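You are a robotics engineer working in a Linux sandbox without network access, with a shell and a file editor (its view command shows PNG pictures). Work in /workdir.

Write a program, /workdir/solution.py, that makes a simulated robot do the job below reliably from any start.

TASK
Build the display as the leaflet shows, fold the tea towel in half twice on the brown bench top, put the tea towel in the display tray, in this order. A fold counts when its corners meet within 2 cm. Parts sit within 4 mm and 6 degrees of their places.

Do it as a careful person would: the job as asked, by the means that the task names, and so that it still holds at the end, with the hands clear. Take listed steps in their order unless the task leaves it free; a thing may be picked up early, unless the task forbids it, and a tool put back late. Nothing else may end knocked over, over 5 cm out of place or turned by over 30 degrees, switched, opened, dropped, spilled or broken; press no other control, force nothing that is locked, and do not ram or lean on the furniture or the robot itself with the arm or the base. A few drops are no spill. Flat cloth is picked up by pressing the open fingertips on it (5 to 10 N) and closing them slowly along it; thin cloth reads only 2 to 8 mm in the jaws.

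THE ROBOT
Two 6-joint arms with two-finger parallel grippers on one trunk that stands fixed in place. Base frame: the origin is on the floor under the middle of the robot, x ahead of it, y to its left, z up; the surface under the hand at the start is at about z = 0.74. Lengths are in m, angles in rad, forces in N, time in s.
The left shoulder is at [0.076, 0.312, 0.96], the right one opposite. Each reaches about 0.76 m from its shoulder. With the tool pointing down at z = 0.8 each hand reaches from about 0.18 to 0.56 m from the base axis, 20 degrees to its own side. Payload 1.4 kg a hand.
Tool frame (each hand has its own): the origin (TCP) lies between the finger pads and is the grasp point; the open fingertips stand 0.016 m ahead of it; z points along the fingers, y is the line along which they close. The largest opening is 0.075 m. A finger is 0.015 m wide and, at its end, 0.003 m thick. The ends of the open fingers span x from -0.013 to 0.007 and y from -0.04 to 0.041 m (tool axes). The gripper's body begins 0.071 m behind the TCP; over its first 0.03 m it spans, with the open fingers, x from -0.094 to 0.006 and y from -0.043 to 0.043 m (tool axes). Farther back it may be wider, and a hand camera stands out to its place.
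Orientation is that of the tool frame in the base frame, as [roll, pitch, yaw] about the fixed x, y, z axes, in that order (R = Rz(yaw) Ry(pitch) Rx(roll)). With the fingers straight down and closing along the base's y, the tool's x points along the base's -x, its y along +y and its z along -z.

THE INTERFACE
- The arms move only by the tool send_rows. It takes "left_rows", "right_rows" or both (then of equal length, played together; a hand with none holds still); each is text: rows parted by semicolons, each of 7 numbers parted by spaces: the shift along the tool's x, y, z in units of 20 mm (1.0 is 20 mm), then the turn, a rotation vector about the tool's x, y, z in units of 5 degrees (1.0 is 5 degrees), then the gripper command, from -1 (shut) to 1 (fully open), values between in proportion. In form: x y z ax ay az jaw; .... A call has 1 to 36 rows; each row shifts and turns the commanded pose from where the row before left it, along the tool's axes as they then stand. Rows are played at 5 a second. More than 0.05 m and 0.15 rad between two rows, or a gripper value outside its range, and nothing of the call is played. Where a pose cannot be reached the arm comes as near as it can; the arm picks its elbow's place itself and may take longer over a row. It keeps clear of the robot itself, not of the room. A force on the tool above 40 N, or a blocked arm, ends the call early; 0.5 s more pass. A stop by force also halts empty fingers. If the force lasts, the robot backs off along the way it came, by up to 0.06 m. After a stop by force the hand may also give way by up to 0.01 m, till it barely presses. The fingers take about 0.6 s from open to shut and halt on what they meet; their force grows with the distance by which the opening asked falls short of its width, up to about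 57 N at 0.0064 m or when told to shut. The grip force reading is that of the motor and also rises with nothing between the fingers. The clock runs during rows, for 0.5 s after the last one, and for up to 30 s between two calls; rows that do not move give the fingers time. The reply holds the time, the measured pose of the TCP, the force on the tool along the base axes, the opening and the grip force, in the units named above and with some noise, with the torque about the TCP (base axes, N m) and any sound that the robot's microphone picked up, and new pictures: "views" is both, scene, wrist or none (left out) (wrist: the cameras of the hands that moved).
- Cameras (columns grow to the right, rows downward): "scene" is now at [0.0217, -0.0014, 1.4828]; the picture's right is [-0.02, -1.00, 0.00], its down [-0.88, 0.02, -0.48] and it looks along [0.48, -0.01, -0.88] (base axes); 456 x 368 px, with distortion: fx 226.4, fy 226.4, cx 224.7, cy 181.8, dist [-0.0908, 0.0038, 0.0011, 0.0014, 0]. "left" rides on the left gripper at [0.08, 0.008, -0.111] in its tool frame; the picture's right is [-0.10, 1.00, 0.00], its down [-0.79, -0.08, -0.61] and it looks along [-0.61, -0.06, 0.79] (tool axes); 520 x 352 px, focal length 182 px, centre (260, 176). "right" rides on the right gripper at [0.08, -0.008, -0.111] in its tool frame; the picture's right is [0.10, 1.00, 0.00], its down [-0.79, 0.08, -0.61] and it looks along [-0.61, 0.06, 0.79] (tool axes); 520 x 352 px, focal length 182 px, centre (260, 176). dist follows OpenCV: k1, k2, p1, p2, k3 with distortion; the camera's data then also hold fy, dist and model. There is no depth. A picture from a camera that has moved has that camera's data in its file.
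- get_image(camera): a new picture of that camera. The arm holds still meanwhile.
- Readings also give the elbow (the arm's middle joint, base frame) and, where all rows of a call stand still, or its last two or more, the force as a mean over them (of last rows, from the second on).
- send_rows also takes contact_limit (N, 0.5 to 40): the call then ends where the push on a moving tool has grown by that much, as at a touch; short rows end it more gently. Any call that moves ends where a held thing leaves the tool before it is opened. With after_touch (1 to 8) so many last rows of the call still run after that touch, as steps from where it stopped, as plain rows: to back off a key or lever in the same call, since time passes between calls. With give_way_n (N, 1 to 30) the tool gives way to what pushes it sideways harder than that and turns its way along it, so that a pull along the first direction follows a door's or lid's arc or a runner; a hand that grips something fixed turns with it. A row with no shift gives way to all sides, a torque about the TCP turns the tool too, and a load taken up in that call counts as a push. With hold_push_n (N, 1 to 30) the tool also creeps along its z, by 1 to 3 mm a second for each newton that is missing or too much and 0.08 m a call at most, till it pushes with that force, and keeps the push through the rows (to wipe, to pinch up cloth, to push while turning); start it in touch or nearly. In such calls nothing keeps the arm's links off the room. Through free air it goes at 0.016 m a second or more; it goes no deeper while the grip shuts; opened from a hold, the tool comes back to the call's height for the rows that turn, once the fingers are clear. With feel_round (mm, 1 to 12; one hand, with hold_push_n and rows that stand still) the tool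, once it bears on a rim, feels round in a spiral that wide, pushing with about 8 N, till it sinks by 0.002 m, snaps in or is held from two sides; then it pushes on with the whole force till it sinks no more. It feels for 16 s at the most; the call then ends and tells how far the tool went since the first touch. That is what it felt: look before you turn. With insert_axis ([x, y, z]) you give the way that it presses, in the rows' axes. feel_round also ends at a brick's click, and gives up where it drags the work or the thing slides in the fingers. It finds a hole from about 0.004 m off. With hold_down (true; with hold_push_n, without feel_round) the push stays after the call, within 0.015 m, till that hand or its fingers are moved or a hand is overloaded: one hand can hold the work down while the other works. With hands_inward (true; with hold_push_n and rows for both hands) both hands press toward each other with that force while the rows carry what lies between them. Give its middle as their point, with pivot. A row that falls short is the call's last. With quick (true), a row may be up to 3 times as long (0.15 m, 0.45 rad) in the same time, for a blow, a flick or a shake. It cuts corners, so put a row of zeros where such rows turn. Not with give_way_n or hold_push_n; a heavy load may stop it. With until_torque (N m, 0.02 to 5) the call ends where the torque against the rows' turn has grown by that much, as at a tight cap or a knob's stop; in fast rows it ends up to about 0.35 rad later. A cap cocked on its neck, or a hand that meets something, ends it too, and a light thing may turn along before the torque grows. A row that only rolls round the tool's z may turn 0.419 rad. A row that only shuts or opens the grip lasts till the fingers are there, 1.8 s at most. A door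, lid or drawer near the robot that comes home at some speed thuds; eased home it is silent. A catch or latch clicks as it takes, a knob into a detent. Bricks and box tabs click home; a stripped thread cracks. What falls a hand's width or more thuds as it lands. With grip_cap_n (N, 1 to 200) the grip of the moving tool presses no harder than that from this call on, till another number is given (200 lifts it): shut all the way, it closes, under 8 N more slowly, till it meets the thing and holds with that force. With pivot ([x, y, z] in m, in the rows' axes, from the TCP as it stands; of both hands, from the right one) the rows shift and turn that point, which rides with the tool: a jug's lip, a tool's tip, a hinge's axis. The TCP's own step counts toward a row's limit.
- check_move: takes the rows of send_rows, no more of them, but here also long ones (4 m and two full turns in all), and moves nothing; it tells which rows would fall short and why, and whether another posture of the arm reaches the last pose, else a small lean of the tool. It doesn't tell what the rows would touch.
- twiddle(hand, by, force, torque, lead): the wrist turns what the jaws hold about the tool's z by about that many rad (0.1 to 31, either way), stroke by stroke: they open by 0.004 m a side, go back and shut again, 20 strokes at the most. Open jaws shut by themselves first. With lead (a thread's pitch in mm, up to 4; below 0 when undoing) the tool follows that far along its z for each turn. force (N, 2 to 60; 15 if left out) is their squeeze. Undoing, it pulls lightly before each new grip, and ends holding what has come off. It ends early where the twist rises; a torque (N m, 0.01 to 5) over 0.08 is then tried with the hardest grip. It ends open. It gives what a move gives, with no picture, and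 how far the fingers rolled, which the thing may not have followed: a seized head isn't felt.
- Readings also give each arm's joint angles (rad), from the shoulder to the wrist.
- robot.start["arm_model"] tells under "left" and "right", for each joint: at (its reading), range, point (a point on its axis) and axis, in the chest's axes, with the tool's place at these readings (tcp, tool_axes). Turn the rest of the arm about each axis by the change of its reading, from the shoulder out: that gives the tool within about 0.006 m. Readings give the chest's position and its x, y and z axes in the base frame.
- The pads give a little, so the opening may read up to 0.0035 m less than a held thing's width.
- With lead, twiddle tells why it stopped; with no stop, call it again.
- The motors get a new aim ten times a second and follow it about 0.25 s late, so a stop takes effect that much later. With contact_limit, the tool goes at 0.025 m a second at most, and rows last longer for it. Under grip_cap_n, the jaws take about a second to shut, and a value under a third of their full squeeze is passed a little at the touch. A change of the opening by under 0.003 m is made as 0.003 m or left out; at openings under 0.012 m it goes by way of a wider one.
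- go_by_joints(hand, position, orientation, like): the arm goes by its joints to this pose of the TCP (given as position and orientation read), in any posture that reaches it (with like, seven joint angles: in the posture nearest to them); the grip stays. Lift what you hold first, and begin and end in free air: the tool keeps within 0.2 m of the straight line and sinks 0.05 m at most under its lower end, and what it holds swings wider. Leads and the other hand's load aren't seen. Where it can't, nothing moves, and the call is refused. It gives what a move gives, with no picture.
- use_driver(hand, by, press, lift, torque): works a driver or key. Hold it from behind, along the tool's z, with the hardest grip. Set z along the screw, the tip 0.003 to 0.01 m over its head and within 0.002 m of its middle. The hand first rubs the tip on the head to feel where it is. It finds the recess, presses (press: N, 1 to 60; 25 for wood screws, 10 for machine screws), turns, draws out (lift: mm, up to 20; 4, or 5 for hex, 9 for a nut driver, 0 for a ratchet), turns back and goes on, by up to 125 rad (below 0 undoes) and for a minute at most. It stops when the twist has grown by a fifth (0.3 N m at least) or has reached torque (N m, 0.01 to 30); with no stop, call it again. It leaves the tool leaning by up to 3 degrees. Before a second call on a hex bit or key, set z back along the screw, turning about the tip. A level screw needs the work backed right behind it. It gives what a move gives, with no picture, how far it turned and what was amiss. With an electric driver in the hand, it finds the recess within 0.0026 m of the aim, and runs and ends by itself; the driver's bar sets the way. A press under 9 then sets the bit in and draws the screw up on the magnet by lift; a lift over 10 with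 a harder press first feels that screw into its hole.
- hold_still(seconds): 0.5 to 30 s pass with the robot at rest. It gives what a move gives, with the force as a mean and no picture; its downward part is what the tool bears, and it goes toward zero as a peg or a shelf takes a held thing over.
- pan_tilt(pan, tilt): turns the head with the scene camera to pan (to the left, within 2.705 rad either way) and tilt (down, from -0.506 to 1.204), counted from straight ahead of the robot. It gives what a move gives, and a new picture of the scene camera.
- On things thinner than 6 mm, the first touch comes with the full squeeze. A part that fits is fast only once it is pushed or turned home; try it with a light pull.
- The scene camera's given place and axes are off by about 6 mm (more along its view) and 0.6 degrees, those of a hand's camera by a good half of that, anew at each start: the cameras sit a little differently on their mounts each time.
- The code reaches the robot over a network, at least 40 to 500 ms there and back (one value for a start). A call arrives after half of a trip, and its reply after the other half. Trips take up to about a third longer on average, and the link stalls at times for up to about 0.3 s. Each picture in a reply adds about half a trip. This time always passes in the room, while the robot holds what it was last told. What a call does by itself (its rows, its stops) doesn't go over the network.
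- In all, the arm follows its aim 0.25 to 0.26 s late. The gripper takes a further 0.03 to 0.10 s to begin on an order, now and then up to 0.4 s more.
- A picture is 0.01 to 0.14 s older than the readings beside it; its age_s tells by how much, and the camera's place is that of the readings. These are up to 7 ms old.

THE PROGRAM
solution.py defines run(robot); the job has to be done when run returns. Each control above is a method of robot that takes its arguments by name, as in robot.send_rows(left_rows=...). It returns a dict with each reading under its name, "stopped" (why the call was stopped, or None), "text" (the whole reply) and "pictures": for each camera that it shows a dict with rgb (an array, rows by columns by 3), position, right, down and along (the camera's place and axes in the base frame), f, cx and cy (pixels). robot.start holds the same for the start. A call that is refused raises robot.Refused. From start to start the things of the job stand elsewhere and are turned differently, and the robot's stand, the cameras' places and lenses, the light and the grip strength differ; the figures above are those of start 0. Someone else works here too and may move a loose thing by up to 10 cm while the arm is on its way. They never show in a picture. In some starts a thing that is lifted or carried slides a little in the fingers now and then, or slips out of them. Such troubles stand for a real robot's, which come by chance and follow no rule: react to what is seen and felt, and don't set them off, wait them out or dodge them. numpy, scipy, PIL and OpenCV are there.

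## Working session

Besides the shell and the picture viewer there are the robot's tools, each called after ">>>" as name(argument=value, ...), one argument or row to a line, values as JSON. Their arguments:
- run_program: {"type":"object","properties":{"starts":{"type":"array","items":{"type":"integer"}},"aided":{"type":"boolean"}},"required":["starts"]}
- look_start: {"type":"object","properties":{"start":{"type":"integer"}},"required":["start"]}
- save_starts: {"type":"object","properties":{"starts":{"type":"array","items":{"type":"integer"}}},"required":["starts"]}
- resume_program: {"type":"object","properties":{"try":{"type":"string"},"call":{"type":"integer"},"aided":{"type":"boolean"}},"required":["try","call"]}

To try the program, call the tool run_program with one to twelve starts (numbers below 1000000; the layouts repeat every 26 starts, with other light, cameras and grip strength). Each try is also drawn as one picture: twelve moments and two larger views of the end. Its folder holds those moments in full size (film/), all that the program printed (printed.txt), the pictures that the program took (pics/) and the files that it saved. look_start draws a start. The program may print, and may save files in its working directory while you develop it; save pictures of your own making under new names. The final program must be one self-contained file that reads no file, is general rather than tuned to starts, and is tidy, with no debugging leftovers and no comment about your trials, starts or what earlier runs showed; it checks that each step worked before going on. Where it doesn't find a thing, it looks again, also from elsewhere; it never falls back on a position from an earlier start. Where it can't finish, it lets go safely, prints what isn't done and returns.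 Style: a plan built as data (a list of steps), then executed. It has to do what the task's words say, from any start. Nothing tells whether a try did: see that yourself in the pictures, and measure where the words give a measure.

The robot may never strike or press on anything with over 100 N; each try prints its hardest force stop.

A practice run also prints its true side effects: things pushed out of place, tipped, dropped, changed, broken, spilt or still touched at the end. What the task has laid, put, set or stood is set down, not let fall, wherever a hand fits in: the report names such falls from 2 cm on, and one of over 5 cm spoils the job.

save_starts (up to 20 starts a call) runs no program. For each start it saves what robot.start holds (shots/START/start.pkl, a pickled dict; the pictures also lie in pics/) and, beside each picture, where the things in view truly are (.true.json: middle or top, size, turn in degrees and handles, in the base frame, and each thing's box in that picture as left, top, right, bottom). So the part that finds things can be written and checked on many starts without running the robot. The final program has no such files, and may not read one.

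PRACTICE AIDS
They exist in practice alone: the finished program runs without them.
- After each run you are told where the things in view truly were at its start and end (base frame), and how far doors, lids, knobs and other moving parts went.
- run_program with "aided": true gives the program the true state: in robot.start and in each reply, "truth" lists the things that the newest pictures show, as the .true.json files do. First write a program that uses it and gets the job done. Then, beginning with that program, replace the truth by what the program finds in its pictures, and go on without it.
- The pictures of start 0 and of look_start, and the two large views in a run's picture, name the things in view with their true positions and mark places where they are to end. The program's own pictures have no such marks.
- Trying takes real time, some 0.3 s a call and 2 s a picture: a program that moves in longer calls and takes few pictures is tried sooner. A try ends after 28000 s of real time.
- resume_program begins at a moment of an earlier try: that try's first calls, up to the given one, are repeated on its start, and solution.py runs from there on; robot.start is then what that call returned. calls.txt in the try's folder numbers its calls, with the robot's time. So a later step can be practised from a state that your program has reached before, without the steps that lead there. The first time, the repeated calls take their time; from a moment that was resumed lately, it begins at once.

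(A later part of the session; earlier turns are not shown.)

```bash
cd /workdir && ls src && wc -l src/*.py && cat src/o_towel.py
```

```text
a_kin.py
c_solid.py
d_view.py
e_belief.py
f_shapes.py
g_match.py
h_rig.py
i_world.py
j_moves.py
k_survey.py
l_grasps.py
m_hands.py
n_display.py
o_towel.py
z_main.py
   137 src/a_kin.py
   109 src/c_solid.py
   110 src/d_view.py
   125 src/e_belief.py
    89 src/f_shapes.py
   113 src/g_match.py
   229 src/h_rig.py
   353 src/i_world.py
   146 src/j_moves.py
   144 src/k_survey.py
    59 src/l_grasps.py
   146 src/m_hands.py
   362 src/n_display.py
   503 src/o_towel.py
    90 src/z_main.py
  2715 total


TRAY_MIDDLE, TRAY_FLOOR, NEAREST_TRAY = -0.015, 0.005, 0.268
TIPS, TOWEL = np.array([0, 0, 0.017]), (0.461, 0.317)
PAR = dict(opening=0.052, force=8.0, sweep=0.125, inset=0.014, off=0.01, drag=5.0, pull=0.002, carry=0.048, loose=0.012, spine=0.02, tension=0.008, tension2=0.0,
           force2=11.0, pace=0.006, clear=0.04, swing=0.6, leans=((0.3, 0.6),), bite=0.038, arc=((0, 0.135, 0.0), (0.06, 0.115, 0.1), (0.11, 0.07, 0.5)), leans2=((0.85, 1.1), (0.6, 0.85), (0.6, 0.6), (0.3, 0.6)), reach=0.004, tilt=0.45,
           stack=0.001, roll=0.15, force3=10.0, stroke=0.04, start=0.06, hem=(0.007, 0.015), release=0.024, head=0.018, pull3=0.007, gain=0.8, smooth2=0, slant=0.13,
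           skew=-0.016, skew2=0.038, shift=0.0007, shift2=0.0, lift=0.165, gap=0.03)
TILTS = (0, -0.2, 0.15, -0.4, 0.3, 0.45, 0.58, 0.68, 0.75)


def touch_pose(along, heading, tilt):
    """A tool pose with the fingertips on the y axis of a frame on the bench."""
    return pose([0, along, 0.001 + 0.005 * abs(np.sin(tilt))], tool_axes(heading, tilt)) @ pose(-TIPS)


def footprint(T, size, height=0.01):
    return [(box(*size, 0, height), T)]


def shutting(opening):
    return [*np.arange(opening - PAR["pace"], 0.012, -PAR["pace"]), 0.0, 0.0]


def strip_shifts(before, after, closed):
    """How far along x the cloth has moved between two strips, outside either finger, as the jaws closed so far."""
    inward, shifts = np.arange(-8, closed / 0.0005 + 1, dtype=int), []
    for span, steps in ((np.arange(70, 145), inward), (np.arange(256, 331), -inward)):
        misses = [np.nanvar(after[:, span] - before[:, span - k]) for k in steps]
        shifts.append(steps[np.nanargmin(misses)] * 0.0005)
    return np.array(shifts)


def carry_legs(start, goal, lift, landing, lean):
    """A gripped line's way, leg by leg: up from the start, through the landing's (x, y, z, lean) and down to the goal."""
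    stops = [(start, 0.008), (shifted(start, UP * 0.03), 0.014), (start @ pose(UP * lift, ry(landing[0][3])), 0.02),
             *((goal @ pose(stop[:3], ry(stop[3])), 0.012) for stop in landing),
             (goal @ pose(UP * (0.004 + 0.02 * abs(lean)), ry(lean)), 0)]
    return [line(A, B, stride, 0.08) for (A, stride), (B, _) in zip(stops, stops[1:])]


class Span:
    """A line across the towel, at whose ends the hands work. Its frame has y along the line and x toward the robot.
    For either end of y, `insets` tells how far inside the towel the fingertips stand."""

    opening, heading, loose, head, toes = 0.0, np.pi / 2, 0, 0.0, np.zeros(1)

    def __init__(self, T, width, inset):
        self.T, self.width, self.insets = T, width, dict.fromkeys((1, -1), inset)

    @property
    def ends(self):
        """For each end, how far out the fingertips go and how they are best tilted."""
        return {end: (self.width / 2 - inset - 0.004, PAR["tilt"] * (end == self.loose)) for end, inset in self.insets.items()}

    def hand(self, S, G, width):
        """The pose of a hand that works at G, with the line at S."""
        return S @ G

    def hands(self, touches, width=0.0):
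        return {side: self.hand(self.T, G, width) for side, G in touches.items()}


class Crease(Span):
    """The line along which the towel is to be folded. Once the towel is doubled, its lower ply is caught by the margin
    that shows at the loose end, on the right."""

    opening, toes = PAR["opening"], np.array([-0.5, 0.5]) * PAR["opening"]

    def __init__(self, towel, stripes, doubled):
        turn = min((rz(0), rz(np.pi)), key=lambda turn: (towel.T[:3, :3] @ turn)[0, 0])
        self.depth, self.stripes, self.loose = TOWEL[doubled] / 2, stripes @ turn[:2, :2], doubled
        super().__init__(towel.T @ pose(R=turn) @ pose([self.depth - towel.size[0] / 2, 0, 0]), towel.size[1], PAR["inset"])
        if doubled:
            self.insets = {1: PAR["loose"], -1: PAR["spine"]}
        self.force, self.tension = (PAR["force2" if doubled else "force"], PAR["force"]), PAR["tension" + "2" * doubled]
        self.skew, self.shift, self.slack = PAR["skew" + "2" * doubled], PAR["shift" + "2" * doubled], 0.0

    def hand(self, S, G, width):
        """Only the hand at the loose end leans far."""
        return S @ pose(R=ry(min(0, PAR["swing"] + np.arcsin(S[2, 0])) * (G[1, 3] * self.loose < 0))) @ G

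    def align(self, world, sights):
        """Moves onto the towel's middle line, along which a stripe has its edge. A sight is a view and a y."""
        seen = [(y, world.stripe(view, self.T @ pose([0, y, 0]))) for view, y in sights]
        ys, marks = np.array([pair for pair in seen if pair[1] is not None]).reshape(-1, 2).T
        if len(ys) > 1:
            marks = np.unwrap(marks - self.stripes[0] * STRIPE / 2 - self.skew * ys - self.shift, period=CHECK)
            marks -= CHECK * round(marks.mean() / CHECK)
            slope, shift = np.polyfit(ys, marks, 1)
            self.T, self.slack = self.T @ pose([shift, 0, 0], rz(-slope)), -shift
        return list(marks)


class Fold:
    """Lifting the towel by a crease and laying it down behind a goal."""

    def __init__(self, crease, goal, lean, swing, sweep):
        self.crease, self.goal, self.lean, self.swing, self.sweep = crease, goal, lean, swing, sweep
        self.slant = PAR["slant"] * crease.loose

    @property
    def ground(self):
        """The part of the bench that the cloth passes over as it is laid."""
        length = self.crease.depth + self.sweep - 0.02
        middle = (0.01 - length / 2) * np.array([1, self.slant, 0])
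        return footprint(self.goal @ pose(middle, rz(self.slant)), (length, self.crease.width), 0.15)

    @property
    def result(self):
        return Outline(self.goal @ pose([-self.crease.depth / 2, 0, 0], rz(-np.pi / 2)), (self.crease.width, self.crease.depth))

    def legs(self):
        tail = self.crease.depth - self.crease.opening / 2
        lift = tail + PAR["clear"]
        landing = [(-tail - self.sweep, lift), (-tail - self.sweep, tail + 0.018), (0.025 - tail, tail - 0.015), (-0.03, 0.05)]
        return carry_legs(self.crease.T, self.goal, lift, [(x, x * self.slant, z, self.swing) for x, z in landing], self.lean)


class Stow(Span):
    """Lifting both ends of the folded towel's last crease just over the tray's far wall, and drawing it in. `head` is
    how much cloth lies on the robot's side of the fingers."""

    heading = np.pi

    def __init__(self, towel, tray, lean):
        self.opening, self.head, self.force, self.lean = PAR["carry"], PAR["head"], PAR["force3"], lean
        self.ahead = towel.size[1] / 2 - self.head
        super().__init__(towel.T @ pose([0, self.ahead, 0], rz(np.pi / 2)), towel.size[0], 0.038)
        self.insets[1] = PAR["bite"]
        self.goal = tray @ pose([self.ahead - 0.004, TRAY_MIDDLE, TRAY_FLOOR])
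        self.result = Outline(self.goal @ pose([-self.ahead, 0, 0], rz(-np.pi / 2)), towel.size)

    def hand(self, S, G, width):
        """The inner finger holds the plies down while the outer one pushes their ends up against it."""
        tips, end = apply(G, TIPS), np.sign(G[1, 3])
        roll = np.arcsin(PAR["stack"] / max(width, PAR["stack"] / np.sin(PAR["roll"])))
        return S @ pose(tips, rx(-end * roll)) @ pose(Y_AXIS * end * width / 2 - tips) @ G

    def align(self, world, sights):
        """Moves to where the towel's near side is seen. A sight is a view and a y."""
        edges = [world.cloth_edge(view, self.T @ pose([0, y, 0.002], rz(-np.pi / 2)), 0.03, self.head) for view, y in sights]
        if min(map(len, edges)) > 4:
            marks = [np.median(apply(inv(self.T), edge)[:, 0]) - self.head for edge in edges]
            slope, shift = np.polyfit([y for _, y in sights], marks, 1)
            self.T = self.T @ pose([shift, 0, 0], rz(-slope))
            return marks
        return []

    def legs(self):
        landing = [(x - 0.116 - self.ahead, 0, z, share * self.lean) for x, z, share in PAR["arc"]] + [(-0.02, 0, 0.022, self.lean)]
        return carry_legs(self.T, self.goal, PAR["lift"], landing, self.lean)


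class Folder(Builder):
    """Folds the towel by lifting it along its middle and laying it down to one side."""

    folds, smooth, cloth_held = 0, False, False

    def view_towel(self):
        for side in SIDE:
            self.park(side)
        view = self.world.picture("scene")
        if not self.world.find_towel(view):
            raise Trouble("the towel is not to be seen")
        if not self.folds:
            self.world.read_stripes(view)
        return view

    def others(self, *left_out):
        return [s for thing in self.world.things if thing not in left_out for s in thing.solids]

    def hand_clear(self, side, T, width):
        """Whether a hand that works on the towel keeps off the other things."""
        return (self.fits(side, T, self.others(self.world.tray) + BEAM, 0.012, 0, width=width)
                and self.fits(side, T, self.world.tray.solids + BENCH, 0.003, 0, width=width / 3))

    def touches(self, span, frames, headings=None):
        """Where on a span the hands best work, so that they can follow it through these frames; or None."""
        way, choices = np.sign(frames[0][1, 1] + frames[-1][1, 1]), []
        widths = [span.opening] * 3 + [span.opening / 3] * len(frames)
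        for side, s in SIDE.items():
            arm, rated, (out, best) = self.arm[side], [], span.ends[-s * way]
            for heading, tilt in product(headings or [span.heading], [t for t in TILTS if not best or abs(t - best) < 0.16]):
                G = touch_pose(-s * way * out, s * way * heading, tilt)
                first, last = span.hand(frames[0], G, span.opening), span.hand(frames[-1], G, span.opening / 2)
                poses = [shifted(first, UP * 0.05), drawn_back(last, 0.05), first] + [span.hand(S, G, 0.0) for S in frames]
                if all(clearance(hand_solids(side, T, 0.0), BEAM, 0.012) >= 0.012 * self.care for T in poses[:-7:-1]) and all(
                        arm.ease(T) > 0.08 * self.care for T in poses):
                    rated.append((min(0.3, *map(arm.ease, poses)) - (0.4 + 2 * best) * abs(tilt - best), G, poses))
            if not rated:
                return None
            choices.append(rated)

        @cache
        def clear(k, j):
            return all(self.hand_clear(list(SIDE)[k], T, w) for T, w in zip(choices[k][j][2], widths))

        for (i, left), (j, right) in sorted(product(*map(enumerate, choices)), key=lambda pair: -pair[0][1][0] - pair[1][1][0]):
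            arms = ([arm.solids(arm.solve(T), w) for arm, T in zip(self.arm.values(), pair)] for *pair, w in zip(left[2], right[2], widths))
            if all(clearance(*pair) > 0.012 + 0.008 * self.care for pair in arms) and clear(0, i) and clear(1, j):
                return {"left": left[1], "right": right[1]}
        return None

    def plan_carry(self, span, legs):
        return self.touches(span, [span.T] + [S for leg in legs for S in leg[::-3][::-1]])

    def best_of(self, options, what):
        """The first of the options, in order of cost, for which a way is found."""
        options = sorted(options, key=lambda option: option[0])
        for self.care in (1.0, 0.4):
            for _, plan, *arguments in options:
                found = plan(*arguments)
                if found:
                    return (*arguments, found)
        raise Trouble(f"no way to {what}")

    def hover(self, span, touches):
        self.rig.set_jaws(dict.fromkeys(SIDE, span.opening))
        for side, T in span.hands(touches, span.opening).items():
            self.go(side, shifted(T, UP * 0.05))
        if self.world.towel_moved(self.world.picture("scene")):
            raise Trouble("the towel is not where it was")

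    def edge_miss(self, view, span, G, height=0.002):
        """How far along a span the fingertips at G have to go to stand rightly inside the towel's edge."""
        end = np.sign(G[1, 3])
        frame, out = span.T @ pose([-span.head, 0, height], rz(np.pi * (end < 0))), end * apply(G, FINGERTIP * (1, 0, 1))[1]
        x, y, _ = apply(inv(frame), self.world.cloth_edge(view, frame, 0.055, out + span.insets[end])).T
        if len(x) < 10:
            return 0.0
        edge, inset = np.polyval(np.polyfit(x, y, 2), (span.toes + span.head) * end).min(), span.insets[end]
        stripe = self.world.stripe(view, frame @ pose([0, edge - 0.025, -0.002], rz(-np.pi / 2)), CHECK / 2)
        if end == span.loose and stripe is not None:
            inset = max(0.003, 0.025 + stripe - STRIPE / 2 - PAR["reach"])
            self.note("i%.0f" % (inset * 1000))
        return end * max(edge - inset - out, -0.03)

    def aim(self, span, touches, align=True):
        """Moves a span onto what the hands' cameras show of the towel, and the hands to its ends."""
        views = {side: self.world.picture(side) for side in SIDE}
        if align:
            self.note(span.align(self.world, [(views[side], apply(G, TIPS)[1] * 0.85) for side, G in touches.items()]))
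        for side, G in touches.items():
            touches[side] = shifted(G, Y_AXIS * self.edge_miss(views[side], span, G))

    def find_margin(self, crease, touches):
        """Presses the fingertips on the towel, and sets those at its loose end anew till they stand on the margin."""
        for _ in range(3):
            self.bear_down({side: [T] * 3 for side, T in crease.hands(touches).items()}, crease.force)
            G = inv(crease.T) @ self.arm["right"].tool
            miss = self.edge_miss(self.world.picture("right"), crease, G, apply(G, FINGERTIP * (1, 0, 1))[2] - 0.001)
            self.note(miss)
            if abs(miss) < 0.0025:
                return
            self.rig.follow({"right": [shifted(crease.T @ touches["right"], UP * z) for z in (0.004, 0.012)]}, free=False)
            touches["right"] = shifted(touches["right"], Y_AXIS * miss)
            self.come_down({"right": crease.T @ touches["right"]})

    def come_down(self, poses):
        above = {side: shifted(T, UP * 0.015) for side, T in poses.items()}
        self.rig.follow({side: line(self.arm[side].tool, T, 0.012) for side, T in above.items()})
        self.rig.settle(above, 0.001, 3)
        self.rig.follow({side: [shifted(T, UP * z) for z in (0.01, 0.006, 0.003)] for side, T in poses.items()}, free=False)

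    def bear_down(self, paths, force, ramp=True, **options):
        force = dict(zip(SIDE, np.ones(2) * force))
        return self.rig.track({side: [self.arm[side].pressing(T, apply(T, TIPS), -UP * force[side] * min(1, (k + 1) / 3 if ramp else 1))
                                      for k, T in enumerate(poses)] for side, poses in paths.items()}, free=False, **options)

    def shut_to(self, span, touches, width):
        """Narrows the jaws while the fingertips bear on the towel."""
        paths = {side: [T] * 2 for side, T in span.hands(touches, width).items()}
        any(self.bear_down(paths, span.force, False, jaws=dict.fromkeys(SIDE, [jaw_for(width)])) for _ in range(3))

    def lift_off(self, **options):
        self.rig.follow({side: line(arm.tool, drawn_back(arm.tool, 0.06), 0.01) for side, arm in self.arm.items()}, free=False, **options)

    def strip(self, side, crease):
        """What a hand's camera shows of the cloth along the line of its fingertips."""
        tips = apply(inv(crease.T) @ self.arm[side].tool, FINGERTIP * (1, 0, 1))
        T = crease.T @ pose([*tips[:2], 0.002], rx(np.pi * (tips[1] > 0)))
        return self.world.cloth_strip(self.world.picture(side), T)

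    def pinch(self, crease, touches):
        """Presses the open fingertips on the towel and shuts them step by step. A hand rolls toward a finger that slips."""
        self.bear_down({side: [T] * 4 for side, T in crease.hands(touches).items()}, crease.force)
        strips, rolls = {side: self.strip(side, crease) for side in SIDE}, np.zeros(2)
        for width in shutting(crease.opening):
            self.shut_to(crease, {side: pose(Y_AXIS * crease.tension * np.sign(G[1, 3]), ry(roll)) @ G
                                  for (side, G), roll in zip(touches.items(), rolls)}, width)
            if width > 0.033:
                shifts = [strip_shifts(strip, self.strip(side, crease), crease.opening - width) for side, strip in strips.items()]
                rolls = np.clip(10 * np.sum(shifts, 1), -0.07, 0.07)

    def gather(self, stow, touches):
        """Shuts the jaws step by step on both ends of the folded towel, keeping the inner fingers in their places."""
        self.bear_down({side: [T] * 4 for side, T in stow.hands(touches, stow.opening).items()}, stow.force)
        ends = np.sign([G[1, 3] for G in touches.values()])

        def drift():
            return ends * [(apply(inv(stow.T) @ arm.tool, TIPS) - apply(stow.hand(pose(), touches[side], arm.width), TIPS))[1]
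                           for side, arm in self.arm.items()]

        start, leads = drift(), np.zeros(2)
        for width in shutting(stow.opening):
            self.shut_to(stow, {side: shifted(G, Y_AXIS * lead) for (side, G), lead in zip(touches.items(), leads * ends)}, width)
            leads = np.clip(leads - PAR["gain"] * (drift() - start + 0.001), -0.02, 0.01)

    def carry(self, span, touches, legs, pull, wide):
        """Takes the pinched towel along its legs, a little taut, lets go of it and draws the hands back."""
        self.note("shut")
        self.smooth = False
        if min(arm.width for arm in self.arm.values()) < 0.0015:
            self.rig.set_jaws(dict.fromkeys(SIDE, span.opening), 6)
            self.lift_off()
            raise Trouble("the fingers have not caught the towel")
        self.cloth_held = True
        grips = {side: shifted(G, Y_AXIS * pull * np.sign(G[1, 3])) for side, G in touches.items()}
        for k, leg in enumerate(legs):
            self.rig.follow({side: [span.hand(S, G, 0.0) for S in leg] for side, G in grips.items()}, free=False)
            self.note(k)
        widths = np.linspace(0, PAR["release"], 5)[[1, 2, 3, 4, 4, 4]]
        self.rig.follow({side: [span.hand(legs[-1][-1], G, width) for width in widths] for side, G in grips.items()},
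                        jaws=dict.fromkeys(SIDE, list(map(jaw_for, widths))), free=False)
        self.note("open")
        self.cloth_held = False
        self.lift_off(jaws=dict.fromkeys(SIDE, np.linspace(jaw_for(widths[-1]), jaw_for(wide), 8)))

    def note(self, tag):
        pass

    def find_crease(self):
        """The crease of the towel as it lies. A pleat makes the flat towel look short, so that its middle is taken to
        be where the hands have left it."""
        left_at, view = self.world.towel, self.view_towel()
        towel = self.world.towel
        x, y, _ = apply(inv(left_at.T), towel.middle)
        if not self.folds and abs(x) < 0.06 and abs(y) < 0.03 and towel.middle[0] < left_at.middle[0] - 0.01:
            towel.T = shifted(towel.T, -x * left_at.T[:3, 0])
        self.note("x%.0f" % (x * 1000))
        crease = Crease(towel, self.world.stripes, self.folds)
        self.note(crease.align(self.world, [(view, y) for y in np.linspace(-1, 1, 5) * (crease.width / 2 - 0.035)]))
        return crease

    def plan_fold(self, fold):
        if clearance(fold.ground, self.others()) >= 0.02 * self.care:
            return self.plan_carry(fold.crease, fold.legs())

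    def fold(self):
        """Doubles the towel across the side that points more nearly away from the robot."""
        crease, near = self.find_crease(), max(0.27, self.world.front + 0.03)
        for _ in range(3):
            if not self.smooth or crease.slack > 0.0045:
                self.smooth_towel(crease)
                crease = self.find_crease()
        self.best_of([(0, self.touches, crease, [crease.T])], "pinch the towel")
        options = [(dx + 2 * abs(dy) + 0.5 * abs(yaw) - (lean + swing) / 2 - 6 * sweep, self.plan_fold,
                    Fold(crease, pose([near + dx, dy, BENCH_Z], rz(np.pi + yaw)), lean, swing, sweep))
                   for dx, dy, yaw, (lean, swing), sweep in product(np.arange(6 if self.folds else 3) * 0.03, (0, -0.04, 0.04, -0.08, 0.08), (0, -0.25, 0.25),
                                                           PAR["leans" + "2" * self.folds], PAR["sweep"] - np.arange(3) * 0.03)]
        fold, touches = self.best_of(options, "fold the towel")
        self.lay_now = fold
        self.hover(crease, touches)
        self.aim(crease, touches)
        self.come_down(crease.hands(touches))
        if crease.loose:
            self.find_margin(crease, touches)
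        self.note("down")
        self.pinch(crease, touches)
        self.carry(crease, touches, fold.legs(), PAR["pull"], OPENING)
        self.world.towel, self.folds, self.smooth = fold.result, self.folds + 1, not PAR["smooth2"]
        self.world.stripes = crease.stripes @ rz(-np.pi / 2)[:2, :2]

    def check_fold(self):
        self.view_towel()
        size = np.array([TOWEL[2 - self.folds] / self.folds, TOWEL[self.folds - 1] / 2])
        self.note("z%.0f,%.0f" % tuple((self.world.towel.size - size) * 1000))
        if np.abs(self.world.towel.size - size).max() > 0.04:
            raise Trouble("the towel's halves do not lie on each other")

    def plan_turn(self, goal, spot):
        towel, across = self.world.towel, pose(R=rz(heading_of(spot) - np.pi / 2))
        outlines = [thing.corners for thing in self.world.things if thing.known and not thing.parent]
        path = slide_path(towel.T, goal, Outline(pose(), towel.size).corners, outlines, 0.015 * self.care)
        if all(T[0, 3] - abs(T[0, :2] @ spot) > self.world.front + 0.02 for T in path):
            span = Span(towel.T @ across, 2 * np.hypot(*spot), -0.004)
            touches = self.touches(span, [T @ across for T in path[:1] + path[::-4][::-1]], list(np.radians(np.arange(0, 360, 45))))
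            return touches and (span, touches, [T @ across for T in path], Outline(path[-1], towel.size))

    def turn_towel(self, spot, way=None):
        """Slides the towel round under fingertips at a spot and the opposite one, till its long side points this way
        (degrees). The blue end of the flat towel goes to the near side, so that the light one comes to lie on top."""
        self.view_towel()
        towel, front = self.world.towel, self.world.front
        options, (a, b) = [], spot
        way = 180 * (self.world.stripes[0] > 0) if way is None else way
        for yaw, x, y, less in product((-18, 0, 18), max(0.33, front + towel.size[0] / 2 - 0.08) + np.arange(6) * 0.025,
                                       np.arange(-2, 3) * 0.04, (0, 0.025)):
            goal = pose([x, y, BENCH_Z], rz(np.radians(way + yaw)))
            overhang = max(0, front - Outline(goal, towel.size).corners[:, 0].min())
            half = blend(towel.T, goal, 0.5)
            spot = max(((a - less, b), (less - a, b)), key=lambda spot: abs(half[1, :2] @ spot))
            cost = 2 * overhang + gap(towel.T, goal) @ np.array([0.5, 0.05]) + 0.001 * abs(yaw) + 2 * abs(y) + 4 * max(0, x - 0.43)
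            options.append((cost + 3 * less, self.plan_turn, goal, spot))
        self.slide_towel(*self.best_of(options, "turn the towel")[-1])

    def slide_towel(self, span, touches, path, result):
        self.hover(span, touches)
        self.stroke(path, touches)
        self.world.towel = result

    def stroke(self, path, touches):
        """Draws the cloth along under the fingertips."""
        self.come_down({side: path[0] @ G for side, G in touches.items()})
        self.bear_down({side: [T @ G for T in path[:1] * 2 + path + path[-1:]] for side, G in touches.items()}, PAR["drag"])
        self.lift_off()

    def plan_stroke(self, crease, start, length):
        span = Span(crease.T @ pose([start, 0, 0]), crease.width, PAR["hem"][self.folds])
        last, front = span.T @ pose([length, 0, 0]), self.world.front
        if (apply(crease.T, [crease.depth + length, 0, 0])[0] > front - 0.1
                and all(apply(last, [0, end * out, 0])[0] > front + 0.015 for end, (out, _) in span.ends.items())):
            touches = self.touches(span, [span.T, last])
            return touches and (span, touches)

    def smooth_towel(self, crease):
        """Draws the towel along by both its sides, so that these lie taut where they are to be pinched."""
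        towel = self.world.towel
        options = [(-length - 0.1 * way, self.plan_stroke, crease, way * PAR["start"], way * length)
                   for way in (1, -1) for length in (PAR["stroke"], PAR["stroke"] * 0.6)]
        _, start, length, (span, touches) = self.best_of(options, "smooth the towel")
        self.note("%.0f,%.0f" % (start * 1000, length * 1000))
        self.hover(span, touches)
        self.aim(span, touches, False)
        self.stroke([span.T @ pose([x, 0, 0]) for x in np.linspace(0, length, 7)], touches)
        self.world.towel, self.smooth = Outline(shifted(towel.T, span.T[:3, 0] * length), towel.size), True

    def stows(self, T):
        """Ways to draw the towel into the tray at T."""
        return [(-lean, self.plan_stow, Stow(self.world.towel, T, lean)) for lean in (-0.2, -0.35, -0.5, -0.65)]

    def plan_stow(self, stow):
        return self.plan_carry(stow, stow.legs())

    def tray_before(self, towel):
        """The tray's pose with its far wall along the folded towel's crease, and the display at the right."""
        reach = towel.size[1] / 2 + TRAY.corners[:, 0].max()
        gap = np.clip(towel.middle[0] - reach - NEAREST_TRAY, 0.015, PAR["gap"])
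        return towel.T @ pose(R=rz(np.pi / 2)) @ pose([reach + gap, -TRAY_MIDDLE, 0])

    def plan_room(self, goal):
        """The slide of the folded towel to a place from which it could be stowed, or None."""
        world = self.world
        before = world.tray.local, world.towel
        world.towel = Outline(goal, world.towel.size)
        world.tray.local = self.tray_before(world.towel)
        standing = [s for thing in (world.leaflet, world.block) for s in thing.solids]
        found = (clearance(world.tray.solids + footprint(goal, world.towel.size), standing) > 0.015 * self.care
                 and any(plan(stow) for _, plan, stow in self.stows(world.tray.T)))
        world.tray.local, world.towel = before
        return found and self.plan_turn(goal, (0.075, 0.01))

    def push_towel_back(self):
        """Slides the folded towel away from the robot, to make room for the tray in front of it."""
        self.view_towel()
        front, behind = self.world.front, TRAY.corners[:, 0].max() + PAR["gap"] + self.world.towel.size[1] / 2
        options = [(abs(x - max(0.33, front + 0.11)) + abs(y) / 2, self.plan_room, pose([x + behind, y, BENCH_Z], rz(np.pi / 2)))
                   for x, y in product(np.arange(0.245, 0.38, 0.012), (0, -0.04, 0.04, 0.08)) if x > front + 0.04]
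        self.slide_towel(*self.best_of(options, "make room for the tray")[-1])

    def fetch_tray(self):
        self.view_towel()
        self.move_tray(self.tray_before(self.world.towel))

    def stow_towel(self):
        self.view_towel()
        self.locate(self.world.tray)
        stow, touches = self.best_of(self.stows(self.world.tray.T), "lay the towel in the tray")
        self.lay_now = stow
        self.hover(stow, touches)
        self.aim(stow, touches)
        self.come_down(stow.hands(touches, stow.opening))
        self.note("down")
        self.gather(stow, touches)
        self.carry(stow, touches, stow.legs(), PAR["pull3"], stow.opening)
        for side in SIDE:
            self.park(side)
        view, behind = self.world.picture("scene"), Outline(stow.goal @ pose([-0.215, 0, 0]), (0.05, 0.3))
        self.note("z%.2f,%.2f" % (self.world.blue_share(view, stow.result), self.world.blue_share(view, behind)))
        if self.world.blue_share(view, stow.result) < 0.2 or self.world.blue_share(view, behind) > 0.1:
            raise Trouble("the towel has not come to lie in the tray")
        self.world.towel = None

    def clear_tray(self):
        """Slides the tray off the robot's beam, if the display has come near to that."""
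        world = self.world
        self.locate(world.tray)
        if clearance(world.sign.solids, BEAM) < 0.012:
            self.move_tray(shifted(world.tray.T, X_AXIS * 0.05))

    def waiting_place(self):
        return pose([max(0.36, self.world.front + 0.18), self.world.towel.corners[:, 1].min() - 0.27, BENCH_Z], rz(-np.pi / 2))
```

```bash
cd /workdir && cat src/z_main.py && cat exp/full.py && cat mk.py mkb.py
```

```text
ATTEMPTS = 5


def make_plan(job):
    world = job.world
    tray, sign = world.tray, world.sign
    holes = [Socket(tray, (x, RAIL_Y, RAIL_Z), POST_DEPTH) for x in (HOLE_X, -HOLE_X)]
    return [
        ("calibrate the hand cameras", job.calibrate_cameras),
        ("find the things", job.survey),
        ("calibrate the left arm", job.calibrate_arm, "left"),
        ("calibrate the right arm", job.calibrate_arm, "right"),
        ("set the tray up for building", lambda: job.move_tray(job.building_place())),
        ("fit the label", job.fit, world.label, Socket(tray, (0, RAIL_Y, RAIL_Z), LABEL_DEPTH)),
        ("fit the first post", job.fit, world.posts[0], holes[0]),
        ("fit the second post", job.fit, world.posts[1], holes[1]),
        ("fit the sign", job.fit, sign, Socket(tray, SIGN_SEAT + UP * SIGN_DEPTH, SIGN_DEPTH)),
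        ("fit the hoop", job.fit, world.hoop, Socket(sign, (0, 0, 0.05), HOOP_DEPTH)),
        ("set the display straight", job.true_up, True),
        ("slide the tray aside", lambda: job.move_tray(job.waiting_place())),
        ("turn the towel", job.turn_towel, (0.11, 0.11)),
        ("fold the towel once", job.fold),
        ("check the first fold", job.check_fold),
        ("turn the doubled towel", job.turn_towel, (0.11, 0.06), 0),
        ("fold the towel again", job.fold),
        ("check the second fold", job.check_fold),
        ("push the folded towel back", job.push_towel_back),
        ("fetch the tray", job.fetch_tray),
        ("lay the towel in the tray", job.stow_towel),
        ("set the tray clear of the robot", job.clear_tray),
        ("check the display", job.true_up),
        ("take the hands away", job.recover),
    ]


class Job(Folder):
    """The whole job, and the ways out of trouble."""

    def recover(self):
        """Lets go of the towel, frees the empty hands from whatever they touch and takes them out of the way."""
        if self.cloth_held:
            self.cloth_held = False
            self.rig.follow({side: line(arm.tool, shifted(arm.tool, UP * min(0, BENCH_Z + 0.05 - arm.tool[2, 3])), 0.01)
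                             for side, arm in self.arm.items()}, free=False)
            self.rig.set_jaws(dict.fromkeys(SIDE, 0.04), 4)
        for side, arm in self.arm.items():
            for thing in self.held(side):
                if arm.width < 0.002:
                    thing.lose()
            if not self.held(side) and self.room(side, arm.q, self.obstacles(side)) < 0.015:
                self.let_go(side, min(OPENING, arm.width + 0.02))
        for side in SIDE:
            if not self.held(side):
                self.park(side)
        self.look("scene", self.world.things)

    def give_up(self):
        """Puts down what the hands still hold."""
        for side in SIDE:
            for thing in self.held(side):
                self.put_down(side, thing)
        self.recover()


def carry_out(job, entry):
    """Tries a step a few times. Returns whether it worked."""
    name, action, *arguments = entry
    for attempt in range(ATTEMPTS):
        try:
            if attempt:
                job.recover()
            job.care = 1.0
            action(*arguments)
            return True
        except Exception as trouble:
            print(f"Trouble when trying to {name}: {trouble}")
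    return False


def run(robot):
    job = Job(World(robot))
    plan = make_plan(job)
    for count, entry in enumerate(plan):
        if not carry_out(job, entry):
            carry_out(job, ("let go safely", job.give_up))
            print("Not done:", "; ".join(name for name, *_ in plan[count:]))
            return
    print("The job is done.")
def towel_truth():
    t=[t for t in DEV['spy'].truth if t['name']=='tea towel']
    return (np.array(t[0]['own_corners']),t[0]) if t else (None,None)
def report(job,tag):
    C,t=towel_truth()
    d=lambda a,b:'%d,%d'%tuple((C[a]-C[b])[:2]*1000)
    worst=max(np.linalg.norm(C[a]-C[b]) for a,b in (((0,3),(1,2)) if tag in ('F1','R') else product(range(4),range(4))))
    k=np.argsort(C[:,2]) if tag=='F2' else 0
    print(' ',DEV['spy'].n,tag,'W%d'%(worst*1000),d(0,3),d(1,2),*([d(0,1),d(3,2)] if tag!='F1' else []),'t%d'%(t['top_z']*1000-740),t['lies_open'],*([''.join(map(str,k))] if tag=='F2' else []))
    if tag=='S':
        y=[t for t in DEV['spy'].truth if t['name']=='display tray' and 'top' in t][0]
        P=(np.array(t['corners'])-y['top'])@rz(np.radians(y['yaw']));print('  in tray',(1000*(np.array([.1115,.144])-np.abs(P[:,:2]).max(0))).round())
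    return worst
def note(job,tag):
    if isinstance(tag,list): return print(' a',*['-' if m is None else '%.0f'%(m*1000) for m in tag],end='')
    if isinstance(tag,tuple): return PAR.get('strips') and print(' s'+'/'.join('%.0f,%.0f'%tuple(t*1000) for t in tag),end='')
    if isinstance(tag,str) and tag[0] in 'xz': return print(' '+tag,end='')
    if isinstance(tag,str) and ',' in tag: return print(' T'+tag,end='')
    if isinstance(tag,str) and tag[0]=='i': return print(' '+tag,end='')
    if isinstance(tag,float): return print(' m%.0f'%(tag*1000),end='')
    if tag=='step' and PAR.get('drift') and job.folds<2: print(' d'+'/'.join('%.0f'%(1000*abs(apply(inv(job.lay_now.crease)@a.tool,TIPS)[1])) for a in job.arm.values()),end='')
    if tag=='shut': print(' w',*['%.1f'%(a.width*1000) for a in job.arm.values()],'L%.1f s%.0f'%(job.lay_now.lean,1000*getattr(job.lay_now,'sweep',0)),end='')
    if job.folds in PAR.get('watch',()) and tag in PAR.get('tags',('down','shut',2,4,6,'open')):
        for h in SIDE:
            job.world.picture(h);DEV['extra']=None;DEV['notes'].append((job.folds,tag,getattr(job.lay_now,'crease',job.lay_now).T,job.lay_now.goal))
Job.note=note
def display_errors():
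    tr=DEV['spy'].truth or [];y=[t for t in tr if t['name']=='display tray' and 'centre' in t]
    if not y: return print('  display unseen')
    y=y[0];out=[]
    for t in tr:
        if t['name'] in ('sign post','dark green sign','cream label block','little woven hoop'):
            p=(np.array(t['centre'])-y['centre'])@rz(np.radians(y['yaw']))*1000
            out.append('%s %.0f,%.0f,%.0f %s/%s'%(t['name'].split()[-1][0] if 'label' not in t['name'] else 'l',*p,'' if 'post' in t['name'] else '%.0f'%((t['yaw']-y['yaw']+90)%180-90),t.get('tilt','')))
    print('  D',' | '.join(out))
def experiment(job):
    n=int(re.findall(r'start(\d+)',os.getcwd())[0]);V=CONFIG.get('par',[{}]);PAR.update(V[n//26%len(V)])
    try:
        for k,entry in enumerate(make_plan(job)):
            if k<DEV['step'] or k>PAR.get('last',CONFIG.get('last',99)) or k in PAR.get('skip',CONFIG.get('skip',())): continue
            DEV['step']=k;dev_save();print('%d:%d'%(k,DEV['spy'].n),end=' ') if k>3 and k not in (14,17) else 0
            if not carry_out(job,entry): break
            tag={14:'F1',17:'F2',20:'S'}.get(k)
            if tag and DEV['spy'].truth and report(job,tag)>0.07: break
            if k in (10,23) and job.world.hoop.parent is job.world.sign: job.world.picture('scene');display_errors()
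        else: DEV['step']=99;dev_save()
    finally: job.rig.robot.pan_tilt(pan=2.6,tilt=-0.5)
import sys,glob
src=''.join(open(f).read() for f in sorted(glob.glob('/workdir/src/*.py')))
if sys.argv[1:]==['final']: out=src
else:
    cfg=eval('dict(%s)'%' '.join(sys.argv[1:]))
    out=src+'\nCONFIG=%r\n'%cfg+open('/workdir/exp/harness.py').read()+(open('/workdir/exp/%s.py'%cfg['exp']).read() if 'exp' in cfg else '')
compile(out,'s','exec');open('/workdir/solution.py','w').write(out)
"""mkb.py 'dict(a)' 'dict(b)' : towel variants for starts 156-181 / 182-207, build only for 260-311, all steps for others"""
import subprocess,sys
tw=dict(skip=(4,5,6,7,8,9,10,21),last=20)
par=[{}]*40
par[6]={**tw,**eval(sys.argv[1])};par[7]={**tw,**eval(sys.argv[2])};par[10]=par[11]=dict(last=10)
subprocess.run(['python3','mk.py',"exp='full',verbose=0,acts='',par=%r"%par])
```

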